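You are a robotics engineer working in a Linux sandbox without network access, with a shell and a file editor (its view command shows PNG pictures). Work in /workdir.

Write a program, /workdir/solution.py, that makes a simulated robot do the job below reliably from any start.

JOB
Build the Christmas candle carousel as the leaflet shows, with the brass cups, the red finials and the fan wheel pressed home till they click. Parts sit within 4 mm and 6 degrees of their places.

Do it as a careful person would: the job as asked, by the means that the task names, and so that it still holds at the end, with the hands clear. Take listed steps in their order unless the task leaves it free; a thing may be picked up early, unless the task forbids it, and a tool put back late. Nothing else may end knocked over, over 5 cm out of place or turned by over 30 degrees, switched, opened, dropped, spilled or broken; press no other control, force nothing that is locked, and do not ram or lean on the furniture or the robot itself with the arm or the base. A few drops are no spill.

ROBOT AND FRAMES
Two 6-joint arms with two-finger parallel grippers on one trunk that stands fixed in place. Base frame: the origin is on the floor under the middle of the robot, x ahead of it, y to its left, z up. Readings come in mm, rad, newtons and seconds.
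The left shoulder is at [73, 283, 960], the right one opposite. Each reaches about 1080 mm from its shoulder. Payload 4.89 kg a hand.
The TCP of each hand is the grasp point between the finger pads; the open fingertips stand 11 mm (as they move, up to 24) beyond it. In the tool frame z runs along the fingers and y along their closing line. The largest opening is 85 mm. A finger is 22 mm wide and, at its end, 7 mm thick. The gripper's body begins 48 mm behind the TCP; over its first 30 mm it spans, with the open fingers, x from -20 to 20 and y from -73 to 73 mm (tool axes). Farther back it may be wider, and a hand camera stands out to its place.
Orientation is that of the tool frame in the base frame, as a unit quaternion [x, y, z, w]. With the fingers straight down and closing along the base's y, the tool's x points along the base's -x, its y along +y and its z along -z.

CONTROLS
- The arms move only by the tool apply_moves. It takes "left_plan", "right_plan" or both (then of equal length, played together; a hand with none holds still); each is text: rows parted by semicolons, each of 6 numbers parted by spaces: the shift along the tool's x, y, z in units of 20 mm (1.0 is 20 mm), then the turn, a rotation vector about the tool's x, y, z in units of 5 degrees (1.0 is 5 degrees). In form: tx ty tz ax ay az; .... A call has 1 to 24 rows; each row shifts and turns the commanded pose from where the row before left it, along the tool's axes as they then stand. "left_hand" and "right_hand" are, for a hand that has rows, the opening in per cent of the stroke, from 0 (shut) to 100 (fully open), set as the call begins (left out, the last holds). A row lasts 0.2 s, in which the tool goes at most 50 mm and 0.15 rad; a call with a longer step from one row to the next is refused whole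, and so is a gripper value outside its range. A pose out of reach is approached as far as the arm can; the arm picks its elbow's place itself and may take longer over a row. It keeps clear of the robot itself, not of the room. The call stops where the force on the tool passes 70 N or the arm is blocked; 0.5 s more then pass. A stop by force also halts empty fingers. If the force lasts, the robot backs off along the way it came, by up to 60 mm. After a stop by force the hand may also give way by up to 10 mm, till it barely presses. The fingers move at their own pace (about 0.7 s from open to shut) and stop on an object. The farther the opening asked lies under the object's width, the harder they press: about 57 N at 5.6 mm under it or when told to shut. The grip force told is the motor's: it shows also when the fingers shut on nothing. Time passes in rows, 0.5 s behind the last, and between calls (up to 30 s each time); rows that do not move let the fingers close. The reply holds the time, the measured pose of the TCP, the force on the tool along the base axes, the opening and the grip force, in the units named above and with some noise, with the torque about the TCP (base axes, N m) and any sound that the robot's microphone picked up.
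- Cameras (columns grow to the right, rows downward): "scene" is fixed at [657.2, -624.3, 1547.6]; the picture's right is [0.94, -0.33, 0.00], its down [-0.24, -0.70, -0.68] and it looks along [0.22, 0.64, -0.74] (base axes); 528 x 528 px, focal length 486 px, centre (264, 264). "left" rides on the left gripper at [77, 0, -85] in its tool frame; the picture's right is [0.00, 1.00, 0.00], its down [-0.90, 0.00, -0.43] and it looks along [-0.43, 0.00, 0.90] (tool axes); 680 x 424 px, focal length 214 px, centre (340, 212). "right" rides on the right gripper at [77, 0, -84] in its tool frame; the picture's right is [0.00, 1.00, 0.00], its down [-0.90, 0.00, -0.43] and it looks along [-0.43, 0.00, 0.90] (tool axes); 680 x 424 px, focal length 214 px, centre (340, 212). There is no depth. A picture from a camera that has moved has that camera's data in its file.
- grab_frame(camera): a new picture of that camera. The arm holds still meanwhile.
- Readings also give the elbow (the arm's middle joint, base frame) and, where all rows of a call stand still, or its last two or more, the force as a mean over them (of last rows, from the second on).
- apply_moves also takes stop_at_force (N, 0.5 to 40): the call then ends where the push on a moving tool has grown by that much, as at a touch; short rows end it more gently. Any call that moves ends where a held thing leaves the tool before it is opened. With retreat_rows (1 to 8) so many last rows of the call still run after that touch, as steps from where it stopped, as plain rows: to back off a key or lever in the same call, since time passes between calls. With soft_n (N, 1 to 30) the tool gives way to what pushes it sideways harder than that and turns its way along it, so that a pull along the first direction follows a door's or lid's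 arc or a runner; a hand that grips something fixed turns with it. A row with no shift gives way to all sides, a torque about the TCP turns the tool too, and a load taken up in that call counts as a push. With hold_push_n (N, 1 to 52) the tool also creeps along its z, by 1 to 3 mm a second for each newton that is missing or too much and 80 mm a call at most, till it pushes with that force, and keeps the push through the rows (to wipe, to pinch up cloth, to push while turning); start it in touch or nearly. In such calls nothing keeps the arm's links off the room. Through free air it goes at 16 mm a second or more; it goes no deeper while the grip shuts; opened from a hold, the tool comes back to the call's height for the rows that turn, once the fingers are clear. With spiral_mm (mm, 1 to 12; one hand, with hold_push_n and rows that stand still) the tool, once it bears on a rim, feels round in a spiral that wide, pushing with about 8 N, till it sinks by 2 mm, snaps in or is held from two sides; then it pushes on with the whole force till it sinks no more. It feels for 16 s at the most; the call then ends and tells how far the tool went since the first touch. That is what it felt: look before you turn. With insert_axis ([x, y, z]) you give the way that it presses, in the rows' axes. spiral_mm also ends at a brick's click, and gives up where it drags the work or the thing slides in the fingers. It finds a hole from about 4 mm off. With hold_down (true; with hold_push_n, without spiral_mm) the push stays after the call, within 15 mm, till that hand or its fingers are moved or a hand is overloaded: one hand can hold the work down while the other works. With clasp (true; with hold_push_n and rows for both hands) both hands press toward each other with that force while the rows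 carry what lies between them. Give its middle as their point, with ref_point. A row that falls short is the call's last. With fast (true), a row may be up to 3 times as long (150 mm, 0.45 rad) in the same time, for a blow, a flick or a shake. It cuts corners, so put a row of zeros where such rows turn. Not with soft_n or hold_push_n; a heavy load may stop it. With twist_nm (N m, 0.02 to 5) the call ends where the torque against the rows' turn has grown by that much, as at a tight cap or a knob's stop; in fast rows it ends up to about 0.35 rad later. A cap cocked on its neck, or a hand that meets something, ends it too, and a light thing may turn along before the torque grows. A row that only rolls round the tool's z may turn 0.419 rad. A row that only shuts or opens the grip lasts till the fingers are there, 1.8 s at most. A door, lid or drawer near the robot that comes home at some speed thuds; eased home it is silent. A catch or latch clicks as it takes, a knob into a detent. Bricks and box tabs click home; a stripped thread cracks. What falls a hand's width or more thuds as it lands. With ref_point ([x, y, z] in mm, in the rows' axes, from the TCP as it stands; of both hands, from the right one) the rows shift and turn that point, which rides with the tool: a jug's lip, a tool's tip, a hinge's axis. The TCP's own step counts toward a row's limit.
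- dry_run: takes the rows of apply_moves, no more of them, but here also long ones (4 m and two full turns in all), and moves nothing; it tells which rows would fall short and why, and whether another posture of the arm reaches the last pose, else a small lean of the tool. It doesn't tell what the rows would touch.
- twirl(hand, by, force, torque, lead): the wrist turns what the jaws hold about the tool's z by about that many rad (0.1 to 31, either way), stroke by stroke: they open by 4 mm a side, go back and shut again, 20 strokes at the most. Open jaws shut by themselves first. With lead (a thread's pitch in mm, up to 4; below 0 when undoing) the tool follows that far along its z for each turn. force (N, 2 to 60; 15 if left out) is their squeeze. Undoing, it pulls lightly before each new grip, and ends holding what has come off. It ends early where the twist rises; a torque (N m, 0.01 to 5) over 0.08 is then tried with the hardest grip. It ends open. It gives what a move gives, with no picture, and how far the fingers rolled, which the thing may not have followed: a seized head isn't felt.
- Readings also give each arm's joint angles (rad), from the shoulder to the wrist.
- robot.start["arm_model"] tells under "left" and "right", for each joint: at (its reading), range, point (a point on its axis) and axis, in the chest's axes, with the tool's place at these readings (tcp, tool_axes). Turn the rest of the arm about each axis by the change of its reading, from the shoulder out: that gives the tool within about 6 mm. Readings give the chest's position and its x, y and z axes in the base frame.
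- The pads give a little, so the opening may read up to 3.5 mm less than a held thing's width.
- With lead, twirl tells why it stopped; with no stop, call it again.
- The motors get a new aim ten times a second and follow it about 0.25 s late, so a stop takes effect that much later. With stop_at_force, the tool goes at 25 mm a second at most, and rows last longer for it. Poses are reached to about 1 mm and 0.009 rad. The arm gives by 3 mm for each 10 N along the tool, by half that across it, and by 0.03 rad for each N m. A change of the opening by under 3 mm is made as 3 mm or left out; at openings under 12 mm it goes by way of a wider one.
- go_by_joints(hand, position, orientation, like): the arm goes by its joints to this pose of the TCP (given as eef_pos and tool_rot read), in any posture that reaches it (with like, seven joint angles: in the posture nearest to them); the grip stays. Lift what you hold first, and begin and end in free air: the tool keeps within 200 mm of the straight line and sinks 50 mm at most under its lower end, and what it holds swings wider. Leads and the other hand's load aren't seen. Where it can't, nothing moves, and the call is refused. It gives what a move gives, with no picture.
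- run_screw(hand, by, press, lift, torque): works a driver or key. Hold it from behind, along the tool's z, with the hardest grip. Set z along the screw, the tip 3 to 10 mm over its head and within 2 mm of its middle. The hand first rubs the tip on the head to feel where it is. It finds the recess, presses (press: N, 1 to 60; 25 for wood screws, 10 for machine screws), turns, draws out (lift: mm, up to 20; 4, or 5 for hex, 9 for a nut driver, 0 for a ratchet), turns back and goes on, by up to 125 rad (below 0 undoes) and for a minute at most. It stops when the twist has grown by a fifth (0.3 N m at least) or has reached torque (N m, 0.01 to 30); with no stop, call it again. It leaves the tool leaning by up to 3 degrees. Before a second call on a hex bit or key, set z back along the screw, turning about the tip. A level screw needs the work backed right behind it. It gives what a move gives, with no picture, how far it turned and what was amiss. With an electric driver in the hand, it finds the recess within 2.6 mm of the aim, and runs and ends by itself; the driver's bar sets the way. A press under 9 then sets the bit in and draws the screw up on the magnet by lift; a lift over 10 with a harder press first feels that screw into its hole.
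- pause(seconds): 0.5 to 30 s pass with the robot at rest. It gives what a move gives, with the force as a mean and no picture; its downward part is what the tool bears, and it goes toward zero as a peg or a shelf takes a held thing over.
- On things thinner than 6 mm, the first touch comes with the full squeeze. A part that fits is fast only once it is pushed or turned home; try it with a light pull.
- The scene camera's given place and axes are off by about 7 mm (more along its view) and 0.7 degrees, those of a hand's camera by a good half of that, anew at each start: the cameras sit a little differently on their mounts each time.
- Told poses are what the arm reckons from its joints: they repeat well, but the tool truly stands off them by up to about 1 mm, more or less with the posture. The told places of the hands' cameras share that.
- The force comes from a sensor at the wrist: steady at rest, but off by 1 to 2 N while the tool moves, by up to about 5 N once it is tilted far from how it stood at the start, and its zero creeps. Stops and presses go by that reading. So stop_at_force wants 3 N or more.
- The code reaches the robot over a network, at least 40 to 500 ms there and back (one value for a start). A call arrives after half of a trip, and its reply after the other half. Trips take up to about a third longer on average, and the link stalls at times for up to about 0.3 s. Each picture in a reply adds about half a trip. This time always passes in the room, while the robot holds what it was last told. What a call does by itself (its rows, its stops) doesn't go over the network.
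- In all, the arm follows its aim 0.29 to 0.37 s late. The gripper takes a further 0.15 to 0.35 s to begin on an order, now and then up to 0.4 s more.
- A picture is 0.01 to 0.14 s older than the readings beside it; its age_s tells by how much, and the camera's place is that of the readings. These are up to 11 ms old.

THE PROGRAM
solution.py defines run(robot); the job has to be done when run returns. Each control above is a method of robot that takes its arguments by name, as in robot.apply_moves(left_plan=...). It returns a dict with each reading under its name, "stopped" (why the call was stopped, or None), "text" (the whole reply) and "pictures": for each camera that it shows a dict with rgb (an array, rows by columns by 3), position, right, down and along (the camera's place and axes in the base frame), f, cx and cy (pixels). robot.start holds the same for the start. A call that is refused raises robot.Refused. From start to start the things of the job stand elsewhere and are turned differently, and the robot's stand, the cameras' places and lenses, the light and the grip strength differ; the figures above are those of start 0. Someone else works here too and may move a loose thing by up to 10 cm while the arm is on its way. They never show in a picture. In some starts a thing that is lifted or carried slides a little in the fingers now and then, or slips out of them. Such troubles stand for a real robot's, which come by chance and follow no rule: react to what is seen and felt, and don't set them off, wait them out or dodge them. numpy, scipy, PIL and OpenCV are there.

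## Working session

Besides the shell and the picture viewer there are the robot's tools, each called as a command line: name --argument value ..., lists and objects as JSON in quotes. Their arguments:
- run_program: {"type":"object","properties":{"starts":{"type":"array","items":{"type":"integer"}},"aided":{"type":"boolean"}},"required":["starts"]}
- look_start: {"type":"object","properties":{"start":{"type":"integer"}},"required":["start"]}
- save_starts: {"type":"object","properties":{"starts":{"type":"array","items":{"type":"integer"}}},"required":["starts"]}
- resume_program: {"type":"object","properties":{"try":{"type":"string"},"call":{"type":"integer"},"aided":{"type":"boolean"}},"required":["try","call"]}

Start 0 reads:
t: 0.0
left_eef_pos: [610.3, 335.7, 1038.1]
left_tool_rot: [0.0, 1.0, 0.001, 0.002]
left_contact_force: [0.0, 0.0, 0.0]
left_torque: [0.0, 0.0, 0.0]
left_width: 85.2
left_finger_force: 0.1
left_joint angles: [-0.091, 0.143, 0.0, 1.688, 1.834, 1.571, -0.091]
left_elbow: [121.0, 419.1, 1381.1]
right_eef_pos: [539.3, -153.5, 1032.8]
right_tool_rot: [0.0, 1.0, 0.0, 0.0]
right_contact_force: [0.0, 0.0, 0.0]
right_torque: [0.0, 0.0, 0.0]
right_width: 85.2
right_finger_force: 0.2
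right_joint angles: [0.26, 0.129, 0.0, 1.717, 1.847, 1.571, 0.26]
right_elbow: [111.0, -399.1, 1381.0]
chest position: [-0.1, -0.1, 960.0]
chest axes: [[1.0, 0.0, 0.0], [0.0, 1.0, 0.0], [0.0, 0.0, 1.0]]
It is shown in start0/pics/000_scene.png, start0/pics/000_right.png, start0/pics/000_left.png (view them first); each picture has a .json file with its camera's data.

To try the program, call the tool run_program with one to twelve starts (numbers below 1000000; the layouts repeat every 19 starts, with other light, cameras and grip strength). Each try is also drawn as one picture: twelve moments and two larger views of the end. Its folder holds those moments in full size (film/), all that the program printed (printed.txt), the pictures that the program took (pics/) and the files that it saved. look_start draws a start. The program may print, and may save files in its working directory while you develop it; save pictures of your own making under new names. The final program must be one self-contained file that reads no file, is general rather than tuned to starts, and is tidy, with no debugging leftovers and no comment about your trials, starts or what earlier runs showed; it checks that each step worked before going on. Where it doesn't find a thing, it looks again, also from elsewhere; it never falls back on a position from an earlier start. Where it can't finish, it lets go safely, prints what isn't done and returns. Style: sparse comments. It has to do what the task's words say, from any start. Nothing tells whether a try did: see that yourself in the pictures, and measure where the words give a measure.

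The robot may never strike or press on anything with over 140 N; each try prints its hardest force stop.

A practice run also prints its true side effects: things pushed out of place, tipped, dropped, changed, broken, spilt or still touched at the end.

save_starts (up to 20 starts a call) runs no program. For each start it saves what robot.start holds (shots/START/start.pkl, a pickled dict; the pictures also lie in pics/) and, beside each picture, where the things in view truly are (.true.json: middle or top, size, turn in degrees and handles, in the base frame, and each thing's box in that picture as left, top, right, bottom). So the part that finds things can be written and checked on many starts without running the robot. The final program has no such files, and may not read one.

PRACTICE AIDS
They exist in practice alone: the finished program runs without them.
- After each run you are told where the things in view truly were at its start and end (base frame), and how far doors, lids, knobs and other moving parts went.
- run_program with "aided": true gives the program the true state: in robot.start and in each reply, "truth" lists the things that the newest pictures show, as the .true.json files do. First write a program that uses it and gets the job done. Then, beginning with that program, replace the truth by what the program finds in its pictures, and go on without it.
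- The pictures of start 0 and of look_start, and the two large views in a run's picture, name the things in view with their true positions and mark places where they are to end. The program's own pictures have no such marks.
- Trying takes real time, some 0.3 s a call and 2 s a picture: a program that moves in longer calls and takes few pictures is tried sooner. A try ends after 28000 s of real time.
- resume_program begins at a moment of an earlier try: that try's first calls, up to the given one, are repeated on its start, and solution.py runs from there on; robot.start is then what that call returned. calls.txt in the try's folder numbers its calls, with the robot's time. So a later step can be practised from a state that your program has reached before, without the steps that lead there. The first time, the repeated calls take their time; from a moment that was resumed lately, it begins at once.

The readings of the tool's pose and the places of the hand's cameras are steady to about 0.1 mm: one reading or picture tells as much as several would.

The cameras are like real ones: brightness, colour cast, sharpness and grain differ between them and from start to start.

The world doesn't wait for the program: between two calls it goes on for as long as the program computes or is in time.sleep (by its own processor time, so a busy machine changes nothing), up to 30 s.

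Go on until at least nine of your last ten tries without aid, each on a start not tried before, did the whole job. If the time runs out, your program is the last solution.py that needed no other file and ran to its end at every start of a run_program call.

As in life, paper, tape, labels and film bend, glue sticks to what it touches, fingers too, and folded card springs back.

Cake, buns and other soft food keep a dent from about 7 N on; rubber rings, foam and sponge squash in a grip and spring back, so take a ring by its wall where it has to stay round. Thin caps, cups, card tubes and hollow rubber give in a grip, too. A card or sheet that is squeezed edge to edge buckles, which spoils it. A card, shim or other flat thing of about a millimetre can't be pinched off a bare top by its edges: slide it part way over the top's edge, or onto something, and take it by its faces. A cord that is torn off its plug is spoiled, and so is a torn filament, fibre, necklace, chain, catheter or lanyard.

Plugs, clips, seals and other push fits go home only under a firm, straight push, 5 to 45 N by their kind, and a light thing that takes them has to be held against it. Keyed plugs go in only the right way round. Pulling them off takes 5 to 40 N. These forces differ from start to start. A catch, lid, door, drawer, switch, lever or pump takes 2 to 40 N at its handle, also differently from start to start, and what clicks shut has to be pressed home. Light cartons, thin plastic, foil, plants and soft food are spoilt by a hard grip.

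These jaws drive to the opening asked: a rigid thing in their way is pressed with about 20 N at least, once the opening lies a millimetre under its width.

```bash
cd /workdir; ls -laR . | head -50; cat start0/pics/*.json; nproc; free -g; python3 -V
```

```text
.:
total 16
drwxr-xr-x  4 agent agent 4096 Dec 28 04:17 .
drwxr-xr-x 22 root  root  4096 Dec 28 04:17 ..
drwxr-xr-x  2 agent agent 4096 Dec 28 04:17 pics
drwxr-xr-x  3 agent agent 4096 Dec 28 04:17 start0

./pics:
total 8
drwxr-xr-x 2 agent agent 4096 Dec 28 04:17 .
drwxr-xr-x 4 agent agent 4096 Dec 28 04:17 ..

./start0:
total 12
drwxr-xr-x 3 agent agent 4096 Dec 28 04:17 .
drwxr-xr-x 4 agent agent 4096 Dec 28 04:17 ..
drwxr-xr-x 2 agent agent 4096 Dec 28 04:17 pics

./start0/pics:
total 1256
drwxr-xr-x 2 agent agent   4096 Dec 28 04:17 .
drwxr-xr-x 3 agent agent   4096 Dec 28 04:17 ..
-rw-r--r-- 1 agent agent    191 Jan  1  1970 000_left.json
-rw-r--r-- 1 agent agent 390800 Jan  1  1970 000_left.png
-rw-r--r-- 1 agent agent    195 Jan  1  1970 000_right.json
-rw-r--r-- 1 agent agent 402937 Jan  1  1970 000_right.png
-rw-r--r-- 1 agent agent    196 Jan  1  1970 000_scene.json
-rw-r--r-- 1 agent agent 463335 Jan  1  1970 000_scene.png
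{"position": [532.9, 336.0, 1122.1], "right": [0.0003, 1.0, 0.0005], "down": [0.9004, -0.0005, 0.435], "along": [0.435, 0.0003, -0.9004], "f": 213.7, "cx": 340.0, "cy": 212.0, "age_s": 0.036}{"position": [463.1, -153.8, 1117.1], "right": [-0.0003, 1.0, -0.001], "down": [0.9018, 0.0008, 0.4322], "along": [0.4322, -0.0007, -0.9018], "f": 213.7, "cx": 340.0, "cy": 212.0, "age_s": 0.013}{"position": [657.2, -624.3, 1547.6], "right": [0.9449, -0.3275, 0.0], "down": [-0.2413, -0.6963, -0.676], "along": [0.2214, 0.6387, -0.7369], "f": 486.4, "cx": 264.0, "cy": 264.0, "age_s": 0.034}2
               total        used        free      shared  buff/cache   available
Mem:               3           0           3           0           0           3
Swap:              0           0           0
Python 3.13.15
```

View /workdir/start0/pics/000_scene.png

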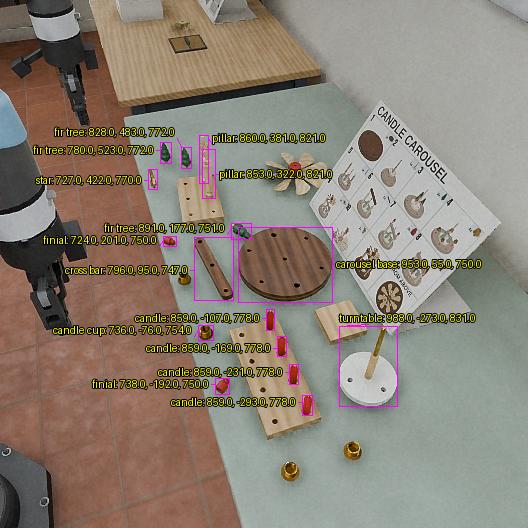

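View /workdir/start0/pics/000_right.png

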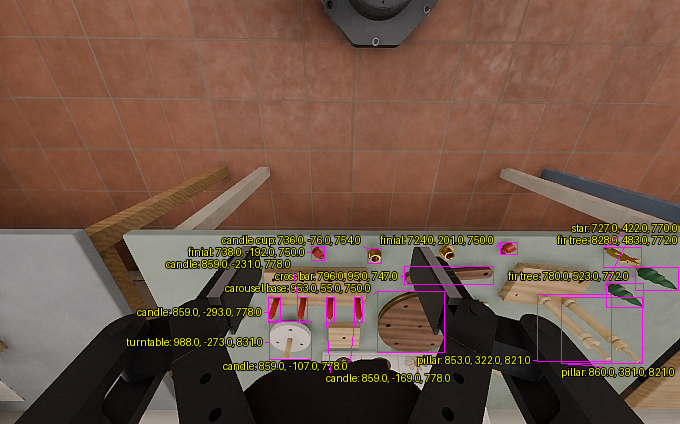

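View /workdir/start0/pics/000_left.png

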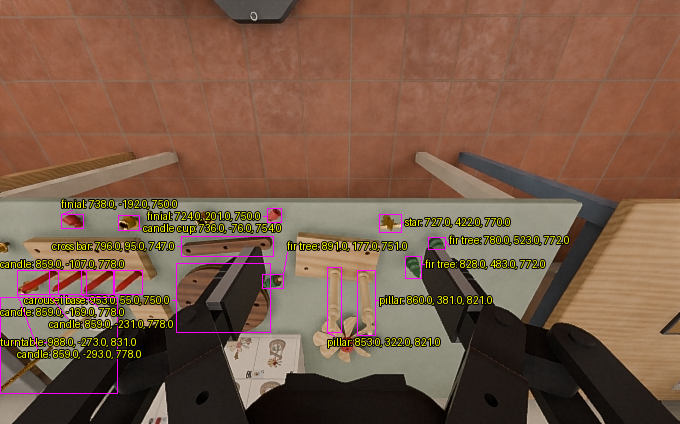

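save_starts --starts '[0,1,2,3,4,5,6,7,8,9,10,11,12,13,14,15,16,17,18]'

```text
shots/0: start.pkl, pics/000_scene.true.json, pics/000_right.true.json, pics/000_left.true.json
shots/1: start.pkl, pics/000_scene.true.json, pics/000_right.true.json, pics/000_left.true.json
shots/2: start.pkl, pics/000_scene.true.json, pics/000_right.true.json, pics/000_left.true.json
shots/3: start.pkl, pics/000_scene.true.json, pics/000_right.true.json, pics/000_left.true.json
shots/4: start.pkl, pics/000_scene.true.json, pics/000_right.true.json, pics/000_left.true.json
shots/5: start.pkl, pics/000_scene.true.json, pics/000_right.true.json, pics/000_left.true.json
shots/6: start.pkl, pics/000_scene.true.json, pics/000_right.true.json, pics/000_left.true.json
shots/7: start.pkl, pics/000_scene.true.json, pics/000_right.true.json, pics/000_left.true.json
shots/8: start.pkl, pics/000_scene.true.json, pics/000_right.true.json, pics/000_left.true.json
shots/9: start.pkl, pics/000_scene.true.json, pics/000_right.true.json, pics/000_left.true.json
shots/10: start.pkl, pics/000_scene.true.json, pics/000_right.true.json, pics/000_left.true.json
shots/11: start.pkl, pics/000_scene.true.json, pics/000_right.true.json, pics/000_left.true.json
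shots/12: start.pkl, pics/000_scene.true.json, pics/000_right.true.json, pics/000_left.true.json
shots/13: start.pkl, pics/000_scene.true.json, pics/000_right.true.json, pics/000_left.true.json
shots/14: start.pkl, pics/000_scene.true.json, pics/000_right.true.json, pics/000_left.true.json
shots/15: start.pkl, pics/000_scene.true.json, pics/000_right.true.json, pics/000_left.true.json
shots/16: start.pkl, pics/000_scene.true.json, pics/000_right.true.json, pics/000_left.true.json
shots/17: start.pkl, pics/000_scene.true.json, pics/000_right.true.json, pics/000_left.true.json
shots/18: start.pkl, pics/000_scene.true.json, pics/000_right.true.json, pics/000_left.true.json
```

```bash
cd /workdir; ls -la shots/0 shots/0/pics; cat shots/0/pics/000_scene.true.json; echo; python3 -c "
import pickle
d=pickle.load(open('shots/0/start.pkl','rb'))
for k,v in d.items():
    if k=='pictures':
        for c,p in v.items(): print(c,{a:(b if a!='rgb' else b.shape) for a,b in p.items()})
    else: print(k,':',v)
"; pip list 2>/dev/null
```

```text
shots/0:
total 2524
drwxr-xr-x  3 agent agent    4096 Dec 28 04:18 .
drwxr-xr-x 21 agent agent    4096 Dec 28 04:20 ..
drwxr-xr-x  2 agent agent    4096 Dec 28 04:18 pics
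-rw-r--r--  1 agent agent 2570908 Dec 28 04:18 start.pkl

shots/0/pics:
total 1268
drwxr-xr-x 2 agent agent   4096 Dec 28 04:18 .
drwxr-xr-x 3 agent agent   4096 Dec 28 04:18 ..
-rw-r--r-- 1 agent agent    191 Jan  1  1970 000_left.json
-rw-r--r-- 1 agent agent 392370 Jan  1  1970 000_left.png
-rw-r--r-- 1 agent agent   2696 Jan  1  1970 000_left.true.json
-rw-r--r-- 1 agent agent    195 Jan  1  1970 000_right.json
-rw-r--r-- 1 agent agent 406383 Jan  1  1970 000_right.png
-rw-r--r-- 1 agent agent   2676 Jan  1  1970 000_right.true.json
-rw-r--r-- 1 agent agent    196 Jan  1  1970 000_scene.json
-rw-r--r-- 1 agent agent 462607 Jan  1  1970 000_scene.png
-rw-r--r-- 1 agent agent   2705 Jan  1  1970 000_scene.true.json
{"time_s": 0.0, "things": [{"name": "carousel base", "centre": [953.0, 55.0, 750.0], "size": [210.0, 210.0, 20.0], "yaw": -92.0, "tilt": 0, "foot_top_z": [740.0, 760.0], "box": [238, 227, 332, 302]}, {"name": "turntable", "centre": [988.0, -273.0, 831.0], "size": [104.0, 104.0, 182.0], "yaw": 143.0, "tilt": 0, "foot_top_z": [740.0, 922.0], "box": [339, 326, 397, 406]}, {"name": "fir tree", "centre": [780.0, 523.0, 772.0], "size": [27.0, 27.0, 65.0], "yaw": -134.0, "tilt": 0, "foot_top_z": [740.0, 805.0], "box": [160, 142, 171, 163]}, {"name": "fir tree", "centre": [891.0, 177.0, 751.0], "size": [27.0, 27.0, 65.0], "yaw": -114.0, "tilt": 101, "foot_top_z": [729.0, 774.0], "box": [231, 223, 251, 239]}, {"name": "fir tree", "centre": [828.0, 483.0, 772.0], "size": [27.0, 27.0, 65.0], "yaw": 91.0, "tilt": 0, "foot_top_z": [740.0, 805.0], "box": [181, 147, 191, 168]}, {"name": "pillar", "centre": [860.0, 381.0, 821.0], "size": [24.0, 24.0, 149.0], "yaw": -97.0, "tilt": 0, "foot_top_z": [747.0, 896.0], "box": [199, 135, 208, 183]}, {"name": "pillar", "centre": [853.0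, 322.0, 821.0], "size": [24.0, 24.0, 149.0], "yaw": -97.0, "tilt": 0, "foot_top_z": [747.0, 896.0], "box": [202, 149, 215, 198]}, {"name": "cross bar", "centre": [796.0, 95.0, 747.0], "size": [190.0, 26.0, 14.0], "yaw": -84.0, "tilt": 0, "foot_top_z": [740.0, 754.0], "box": [194, 237, 233, 300]}, {"name": "candle", "centre": [859.0, -107.0, 778.0], "size": [14.0, 14.0, 68.0], "yaw": -90.0, "tilt": 0, "foot_top_z": [744.0, 812.0], "box": [266, 309, 274, 330]}, {"name": "candle", "centre": [859.0, -169.0, 778.0], "size": [14.0, 14.0, 68.0], "yaw": -90.0, "tilt": 0, "foot_top_z": [744.0, 812.0], "box": [277, 336, 286, 356]}, {"name": "candle", "centre": [859.0, -231.0, 778.0], "size": [14.0, 14.0, 68.0], "yaw": -90.0, "tilt": 0, "foot_top_z": [744.0, 812.0], "box": [289, 364, 298, 384]}, {"name": "candle", "centre": [859.0, -293.0, 778.0], "size": [14.0, 14.0, 68.0], "yaw": -90.0, "tilt": 0, "foot_top_z": [744.0, 812.0], "box": [302, 395, 312, 415]}, {"name": "star", "centre": [727.0, 422.0, 770.0], "size": [40.0, 15.0, 60.0], "yaw": -84.0, "tilt": 0, "foot_top_z": [740.0, 800.0], "box": [148, 169, 157, 189]}, {"name": "finial", "centre": [724.0, 201.0, 750.0], "size": [20.0, 20.0, 27.0], "yaw": -47.0, "tilt": 90, "foot_top_z": [740.0, 760.0], "box": [163, 236, 176, 246]}, {"name": "finial", "centre": [738.0, -192.0, 750.0], "size": [20.0, 20.0, 27.0], "yaw": 38.0, "tilt": 90, "foot_top_z": [740.0, 760.0], "box": [215, 378, 229, 394]}, {"name": "candle cup", "centre": [736.0, -76.0, 754.0], "size": [30.0, 30.0, 29.0], "yaw": -135.0, "tilt": 0, "foot_top_z": [740.0, 769.0], "box": [198, 325, 213, 340]}]}
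stopped : None
text : t: 0.0
left_eef_pos: [610.3, 335.7, 1038.1]
left_tool_rot: [0.0, 1.0, 0.001, 0.002]
left_contact_force: [0.0, 0.0, 0.0]
left_torque: [0.0, 0.0, 0.0]
left_width: 85.2
left_finger_force: 0.1
left_joint angles: [-0.091, 0.143, 0.0, 1.688, 1.834, 1.571, -0.091]
left_elbow: [121.0, 419.1, 1381.1]
right_eef_pos: [539.3, -153.5, 1032.8]
right_tool_rot: [0.0, 1.0, 0.0, 0.0]
right_contact_force: [0.0, 0.0, 0.0]
right_torque: [0.0, 0.0, 0.0]
right_width: 85.2
right_finger_force: 0.2
right_joint angles: [0.26, 0.129, 0.0, 1.717, 1.847, 1.571, 0.26]
right_elbow: [111.0, -399.1, 1381.0]
chest position: [-0.1, -0.1, 960.0]
chest axes: [[1.0, 0.0, 0.0], [0.0, 1.0, 0.0], [0.0, 0.0, 1.0]]
t : 0.0
left_eef_pos : [610.3, 335.7, 1038.1]
left_tool_rot : [0.0, 1.0, 0.001, 0.002]
left_contact_force : [0.0, 0.0, 0.0]
left_torque : [0.0, 0.0, 0.0]
left_width : 85.2
left_finger_force : 0.1
left_joint angles : [-0.091, 0.143, 0.0, 1.688, 1.834, 1.571, -0.091]
left_elbow : [121.0, 419.1, 1381.1]
right_eef_pos : [539.3, -153.5, 1032.8]
right_tool_rot : [0.0, 1.0, 0.0, 0.0]
right_contact_force : [0.0, 0.0, 0.0]
right_torque : [0.0, 0.0, 0.0]
right_width : 85.2
right_finger_force : 0.2
right_joint angles : [0.26, 0.129, 0.0, 1.717, 1.847, 1.571, 0.26]
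right_elbow : [111.0, -399.1, 1381.0]
chest position : [-0.1, -0.1, 960.0]
chest axes : [[1.0, 0.0, 0.0], [0.0, 1.0, 0.0], [0.0, 0.0, 1.0]]
scene {'position': array([ 657.2, -624.3, 1547.6]), 'right': array([ 0.9449, -0.3275,  0.    ]), 'down': array([-0.2413, -0.6963, -0.676 ]), 'along': array([ 0.2214,  0.6387, -0.7369]), 'f': 486.4, 'cx': 264.0, 'cy': 264.0, 'age_s': 0.034, 'rgb': (528, 528, 3)}
right {'position': array([ 463.1, -153.8, 1117.1]), 'right': array([-3.e-04,  1.e+00, -1.e-03]), 'down': array([9.018e-01, 8.000e-04, 4.322e-01]), 'along': array([ 4.322e-01, -7.000e-04, -9.018e-01]), 'f': 213.7, 'cx': 340.0, 'cy': 212.0, 'age_s': 0.013, 'rgb': (424, 680, 3)}
left {'position': array([ 532.9,  336. , 1122.1]), 'right': array([3.e-04, 1.e+00, 5.e-04]), 'down': array([ 9.004e-01, -5.000e-04,  4.350e-01]), 'along': array([ 4.350e-01,  3.000e-04, -9.004e-01]), 'f': 213.7, 'cx': 340.0, 'cy': 212.0, 'age_s': 0.036, 'rgb': (424, 680, 3)}
arm_model : {'left': {'at': [-0.09093, 0.14329, 0.0, 1.68721, 1.83417, 1.57132, -0.09058], 'range': [[-2.96706, 2.96706], [-1.65806, 1.95477], [0.0, 0.0], [0.03491, 2.86234], [-1.15192, 4.76475], [-2.96706, 2.96706], [-3.05433, 3.05433]], 'point': [[60.0, 420.0, 0.0], [72.5, 282.6, 0.0], [72.5, 282.6, 0.0], [121.1, 418.5, 420.6], [498.4, 452.9, 319.9], [509.9, 326.4, 319.9], [609.8, 335.6, 220.3]], 'axis': [[0.0, 0.0, -1.0], [-0.0908, 0.9959, 0.0], [0.0, 0.0, 0.0], [-0.0908, 0.9959, 0.0], [0.0908, -0.9959, 0.0], [0.9959, 0.0908, 0.0035], [-0.0034, -0.0009, 1.0]], 'slides': [False, False, False, False, False, False, False], 'tcp': [610.3, 335.7, 78.2], 'tool_axes': [[-1.0, -0.0002, -0.0034], [-0.0002, 1.0, 0.0009], [0.0034, 0.0009, -1.0]]}, 'right': {'at': [0.26093, 0.12846, 0.0, 1.71793, 1.84708, 1.57149, 0.26023], 'range': [[-2.96706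, 2.96706], [-1.65806, 1.95477], [0.0, 0.0], [0.03491, 2.86234], [-1.15192, 4.76475], [-2.96706, 2.96706], [-3.05433, 3.05433]], 'point': [[60.0, -420.0, 0.0], [24.4, -286.7, 0.0], [24.4, -286.7, 0.0], [110.8, -399.2, 421.5], [475.3, -301.9, 314.8], [442.5, -179.2, 314.8], [539.2, -153.4, 214.8]], 'axis': [[0.0, 0.0, 1.0], [-0.2579, 0.9662, 0.0], [0.0, 0.0, 0.0], [-0.2579, 0.9662, 0.0], [0.2579, -0.9662, 0.0], [-0.9662, -0.2579, -0.0005], [0.0007, -0.0005, -1.0]], 'slides': [False, False, False, False, False, False, False], 'tcp': [539.3, -153.5, 72.8], 'tool_axes': [[-1.0, -0.0007, -0.0007], [-0.0007, 1.0, -0.0005], [0.0007, -0.0005, -1.0]]}}
```

```bash
cd /workdir; python3 -c "
import json,pickle
from PIL import Image
import numpy as np
for s in range(19):
    seen={}
    for c in ['scene','left','right']:
        for t in json.load(open(f'shots/{s}/pics/000_{c}.true.json'))['things']:
            seen[(t['name'],tuple(t['centre']))]=t
    print('---',s)
    for k in sorted(seen):
        t=seen[k]; print('  ',t['name'],t['centre'],t['size'],t['yaw'],t['tilt'],t['foot_top_z'],{a:b for a,b in t.items() if a not in ('name','centre','size','yaw','tilt','foot_top_z','box')} or '')
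" > truths.txt; head -120 truths.txt
python3 -c "
from PIL import Image
for g in range(0,19,6):
    W=Image.new('RGB',(528*3,528*2))
    for i,s in enumerate(range(g,min(g+6,19))):
        W.paste(Image.open(f'shots/{s}/pics/000_scene.png'),(528*(i%3),528*(i//3)))
    W.save(f'pics/ov{g}.png')
im=Image.open('shots/0/pics/000_scene.png').crop((290,90,510,330)).resize((1100,1200),Image.LANCZOS); im.save('pics/leaf0.png')
"
```

```text
--- 0
   candle [859.0, -293.0, 778.0] [14.0, 14.0, 68.0] -90.0 0 [744.0, 812.0] 
   candle [859.0, -231.0, 778.0] [14.0, 14.0, 68.0] -90.0 0 [744.0, 812.0] 
   candle [859.0, -169.0, 778.0] [14.0, 14.0, 68.0] -90.0 0 [744.0, 812.0] 
   candle [859.0, -107.0, 778.0] [14.0, 14.0, 68.0] -90.0 0 [744.0, 812.0] 
   candle cup [736.0, -76.0, 754.0] [30.0, 30.0, 29.0] -135.0 0 [740.0, 769.0] 
   carousel base [953.0, 55.0, 750.0] [210.0, 210.0, 20.0] -92.0 0 [740.0, 760.0] 
   cross bar [796.0, 95.0, 747.0] [190.0, 26.0, 14.0] -84.0 0 [740.0, 754.0] 
   finial [724.0, 201.0, 750.0] [20.0, 20.0, 27.0] -47.0 90 [740.0, 760.0] 
   finial [738.0, -192.0, 750.0] [20.0, 20.0, 27.0] 38.0 90 [740.0, 760.0] 
   fir tree [780.0, 523.0, 772.0] [27.0, 27.0, 65.0] -134.0 0 [740.0, 805.0] 
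   fir tree [828.0, 483.0, 772.0] [27.0, 27.0, 65.0] 91.0 0 [740.0, 805.0] 
   fir tree [891.0, 177.0, 751.0] [27.0, 27.0, 65.0] -114.0 101 [729.0, 774.0] 
   pillar [853.0, 322.0, 821.0] [24.0, 24.0, 149.0] -97.0 0 [747.0, 896.0] 
   pillar [860.0, 381.0, 821.0] [24.0, 24.0, 149.0] -97.0 0 [747.0, 896.0] 
   star [727.0, 422.0, 770.0] [40.0, 15.0, 60.0] -84.0 0 [740.0, 800.0] 
   turntable [988.0, -273.0, 831.0] [104.0, 104.0, 182.0] 143.0 0 [740.0, 922.0] 
--- 1
   candle [812.0, -346.0, 778.0] [14.0, 14.0, 68.0] -91.0 0 [744.0, 812.0] 
   candle [813.0, -284.0, 778.0] [14.0, 14.0, 68.0] -91.0 0 [744.0, 812.0] 
   candle [814.0, -222.0, 778.0] [14.0, 14.0, 68.0] -91.0 0 [744.0, 812.0] 
   candle [815.0, -160.0, 778.0] [14.0, 14.0, 68.0] -91.0 0 [744.0, 812.0] 
   candle cup [677.0, -334.0, 754.0] [30.0, 30.0, 29.0] 130.0 0 [740.0, 769.0] 
   carousel base [894.0, 60.0, 750.0] [210.0, 210.0, 20.0] -95.0 0 [740.0, 760.0] 
   cross bar [736.0, 58.0, 747.0] [190.0, 26.0, 14.0] 89.0 0 [740.0, 754.0] 
   finial [778.0, -96.0, 750.0] [20.0, 20.0, 27.0] -35.0 90 [740.0, 760.0] 
   finial [848.0, 492.0, 750.0] [20.0, 20.0, 27.0] 71.0 90 [740.0, 760.0] 
   fir tree [672.0, 151.0, 772.0] [27.0, 27.0, 65.0] -173.0 0 [740.0, 805.0] 
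   fir tree [694.0, 215.0, 772.0] [27.0, 27.0, 65.0] 78.0 0 [740.0, 805.0] 
   fir tree [700.0, 428.0, 772.0] [27.0, 27.0, 65.0] -110.0 0 [740.0, 805.0] 
   pillar [800.0, 292.0, 821.0] [24.0, 24.0, 149.0] -90.0 0 [747.0, 896.0] 
   pillar [800.0, 352.0, 821.0] [24.0, 24.0, 149.0] -90.0 0 [747.0, 896.0] 
   star [682.0, 78.0, 770.0] [40.0, 15.0, 60.0] 147.0 0 [740.0, 800.0] 
   turntable [941.0, -384.0, 831.0] [104.0, 104.0, 182.0] 114.0 0 [740.0, 922.0] 
--- 2
   candle [759.0, -343.0, 778.0] [14.0, 14.0, 68.0] -90.0 0 [744.0, 812.0] 
   candle [759.0, -281.0, 778.0] [14.0, 14.0, 68.0] -90.0 0 [744.0, 812.0] 
   candle [759.0, -219.0, 778.0] [14.0, 14.0, 68.0] -90.0 0 [744.0, 812.0] 
   candle [759.0, -157.0, 778.0] [14.0, 14.0, 68.0] -90.0 0 [744.0, 812.0] 
   candle cup [640.0, -202.0, 754.0] [30.0, 30.0, 29.0] 45.0 0 [740.0, 769.0] 
   carousel base [854.0, 15.0, 750.0] [210.0, 210.0, 20.0] -104.0 0 [740.0, 760.0] 
   cross bar [692.0, 48.0, 747.0] [190.0, 26.0, 14.0] -94.0 0 [740.0, 754.0] 
   finial [639.0, -49.0, 750.0] [20.0, 20.0, 27.0] 172.0 90 [740.0, 760.0] 
   finial [690.0, 189.0, 750.0] [20.0, 20.0, 27.0] -44.0 90 [740.0, 760.0] 
   fir tree [614.0, 405.0, 772.0] [27.0, 27.0, 65.0] -154.0 0 [740.0, 805.0] 
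   fir tree [615.0, 165.0, 772.0] [27.0, 27.0, 65.0] -92.0 0 [740.0, 805.0] 
   fir tree [699.0, 435.0, 772.0] [27.0, 27.0, 65.0] -175.0 0 [740.0, 805.0] 
   pillar [743.0, 315.0, 821.0] [24.0, 24.0, 149.0] -90.0 0 [747.0, 896.0] 
   pillar [743.0, 375.0, 821.0] [24.0, 24.0, 149.0] -90.0 0 [747.0, 896.0] 
   star [622.0, 338.0, 770.0] [40.0, 15.0, 60.0] -162.0 0 [740.0, 800.0] 
   turntable [961.0, -209.0, 837.0] [104.0, 104.0, 182.0] -106.0 0 [746.0, 928.0] 
--- 3
   candle [808.0, -182.0, 778.0] [14.0, 14.0, 68.0] -87.0 0 [744.0, 812.0] 
   candle [811.0, -244.0, 778.0] [14.0, 14.0, 68.0] -87.0 0 [744.0, 812.0] 
   candle [814.0, -306.0, 778.0] [14.0, 14.0, 68.0] -87.0 0 [744.0, 812.0] 
   candle [818.0, -368.0, 778.0] [14.0, 14.0, 68.0] -87.0 0 [744.0, 812.0] 
   candle cup [736.0, -460.0, 754.0] [30.0, 30.0, 29.0] 140.0 0 [740.0, 769.0] 
   carousel base [892.0, 62.0, 750.0] [210.0, 210.0, 20.0] -80.0 0 [740.0, 760.0] 
   cross bar [719.0, 10.0, 747.0] [190.0, 26.0, 14.0] -86.0 0 [740.0, 754.0] 
   finial [678.0, 193.0, 750.0] [20.0, 20.0, 27.0] 153.0 90 [740.0, 760.0] 
   finial [978.0, 215.0, 750.0] [20.0, 20.0, 27.0] -48.0 90 [740.0, 760.0] 
   fir tree [685.0, 434.0, 772.0] [27.0, 27.0, 65.0] 5.0 0 [740.0, 805.0] 
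   fir tree [693.0, 21.0, 772.0] [27.0, 27.0, 65.0] -49.0 0 [740.0, 805.0] 
   fir tree [728.0, 438.0, 772.0] [27.0, 27.0, 65.0] 10.0 0 [740.0, 805.0] 
   pillar [798.0, 364.0, 821.0] [24.0, 24.0, 149.0] -88.0 0 [747.0, 896.0] 
   pillar [800.0, 304.0, 821.0] [24.0, 24.0, 149.0] -88.0 0 [747.0, 896.0] 
   star [803.0, 451.0, 770.0] [40.0, 15.0, 60.0] 117.0 0 [740.0, 800.0] 
   turntable [984.0, -200.0, 837.0] [104.0, 104.0, 182.0] -66.0 0 [746.0, 928.0] 
--- 4
   candle [759.0, -343.0, 778.0] [14.0, 14.0, 68.0] -90.0 0 [744.0, 812.0] 
   candle [759.0, -281.0, 778.0] [14.0, 14.0, 68.0] -90.0 0 [744.0, 812.0] 
   candle [759.0, -219.0, 778.0] [14.0, 14.0, 68.0] -90.0 0 [744.0, 812.0] 
   candle [759.0, -157.0, 778.0] [14.0, 14.0, 68.0] -90.0 0 [744.0, 812.0] 
   candle cup [629.0, -338.0, 754.0] [30.0, 30.0, 29.0] 12.0 0 [740.0, 769.0] 
   carousel base [828.0, 85.0, 750.0] [210.0, 210.0, 20.0] -88.0 0 [740.0, 760.0] 
   cross bar [690.0, 50.0, 747.0] [190.0, 26.0, 14.0] -90.0 0 [740.0, 754.0] 
   finial [641.0, -192.0, 750.0] [20.0, 20.0, 27.0] -112.0 90 [740.0, 760.0] 
   finial [688.0, 505.0, 750.0] [20.0, 20.0, 27.0] 105.0 90 [740.0, 760.0] 
   fir tree [601.0, 367.0, 772.0] [27.0, 27.0, 65.0] 67.0 0 [740.0, 805.0] 
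   fir tree [666.0, 70.0, 772.0] [27.0, 27.0, 65.0] -63.0 0 [740.0, 805.0] 
   fir tree [770.0, 464.0, 772.0] [27.0, 27.0, 65.0] 129.0 0 [740.0, 805.0] 
   pillar [699.0, 388.0, 821.0] [24.0, 24.0, 149.0] -86.0 0 [747.0, 896.0] 
   pillar [703.0, 328.0, 821.0] [24.0, 24.0, 149.0] -86.0 0 [747.0, 896.0] 
   star [640.0, -5.0, 770.0] [40.0, 15.0, 60.0] 54.0 0 [740.0, 800.0] 
   turntable [923.0, -324.0, 831.0] [104.0, 104.0, 182.0] 111.0 0 [740.0, 922.0] 
--- 5
   candle [785.0, -62.0, 778.0] [14.0, 14.0, 68.0] -86.0 0 [744.0, 812.0] 
   candle [789.0, -123.0, 778.0] [14.0, 14.0, 68.0] -86.0 0 [744.0, 812.0] 
   candle [794.0, -185.0, 778.0] [14.0, 14.0, 68.0] -86.0 0 [744.0, 812.0] 
   candle [799.0, -247.0, 778.0] [14.0, 14.0, 68.0] -86.0 0 [744.0, 812.0] 
   candle cup [804.0, -325.0, 754.0] [30.0, 30.0, 29.0] 80.0 0 [740.0, 769.0] 
   carousel base [926.0, 159.0, 750.0] [210.0, 210.0, 20.0] 99.0 0 [740.0, 760.0] 
   cross bar [755.0, 146.0, 747.0] [190.0, 26.0, 14.0] -89.0 0 [740.0, 754.0] 
   finial [701.0, 321.0, 750.0] [20.0, 20.0, 27.0] -15.0 90 [740.0, 760.0] 
   finial [912.0, -15.0, 750.0] [20.0, 20.0, 27.0] -178.0 90 [740.0, 760.0] 
   fir tree [685.0, 558.0, 772.0] [27.0, 27.0, 65.0] 154.0 0 [740.0, 805.0] 
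   fir tree [695.0, 99.0, 772.0] [27.0, 27.0, 65.0] 102.0 0 [740.0, 805.0] 
   fir tree [726.0, 186.0, 772.0] [27.0, 27.0, 65.0] 27.0 0 [740.0, 805.0] 
   pillar [768.0, 519.0, 821.0] [24.0, 24.0, 149.0] -89.0 0 [747.0, 896.0] 
   pillar [769.0, 459.0, 821.0] [24.0, 24.0, 149.0] -89.0 0 [747.0, 896.0] 
   star [921.0, 557.0, 770.0] [40.0, 15.0, 60.0] 50.0 0 [740.0, 800.0] 
   turntable [1090.0, -139.0, 827.0] [104.0, 104.0, 182.0] -124.0 18 [720.0, 935.0] 
--- 6
   candle [776.0, -381.0, 778.0] [14.0, 14.0, 68.0] -93.0 0 [744.0, 812.0] 
   candle [780.0, -319.0, 778.0] [14.0, 14.0, 68.0] -93.0 0 [744.0, 812.0] 
   candle [784.0, -257.0, 778.0] [14.0, 14.0, 68.0] -93.0 0 [744.0, 812.0] 
   candle [787.0, -195.0, 778.0] [14.0, 14.0, 68.0] -93.0 0 [744.0, 812.0] 
   candle cup [875.0, -181.0, 754.0] [30.0, 30.0, 29.0] 51.0 0 [740.0, 769.0] 
   carousel base [930.0, -31.0, 750.0] [210.0, 210.0, 20.0] -92.0 0 [740.0, 760.0] 
   cross bar [770.0, 4.0, 747.0] [190.0, 26.0, 14.0] -99.0 0 [740.0, 754.0] 
   finial [687.0, 94.0, 750.0] [20.0, 20.0, 27.0] 133.0 90 [740.0, 760.0] 
   finial [840.0, 484.0, 750.0] [20.0, 20.0, 27.0] 30.0 90 [740.0, 760.0] 
   fir tree [678.0, 367.0, 772.0] [27.0, 27.0, 65.0] 155.0 0 [740.0, 805.0] 
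   fir tree [752.0, 51.0, 772.0] [27.0, 27.0, 65.0] 58.0 0 [740.0, 805.0] 
   fir tree [821.0, 415.0, 772.0] [27.0, 27.0, 65.0] 135.0 0 [740.0, 805.0] 
   pillar [792.0, 303.0, 821.0] [24.0, 24.0, 149.0] -88.0 0 [747.0, 896.0] 
   pillar [794.0, 243.0, 821.0] [24.0, 24.0, 149.0] -88.0 0 [747.0, 896.0] 
   star [669.0, 167.0, 770.0] [40.0, 15.0, 60.0] -63.0 0 [740.0, 800.0] 
   turntable [935.0, -327.0, 827.0] [104.0, 104.0, 182.0] 87.0 18 [721.0, 934.0] 
--- 7
```

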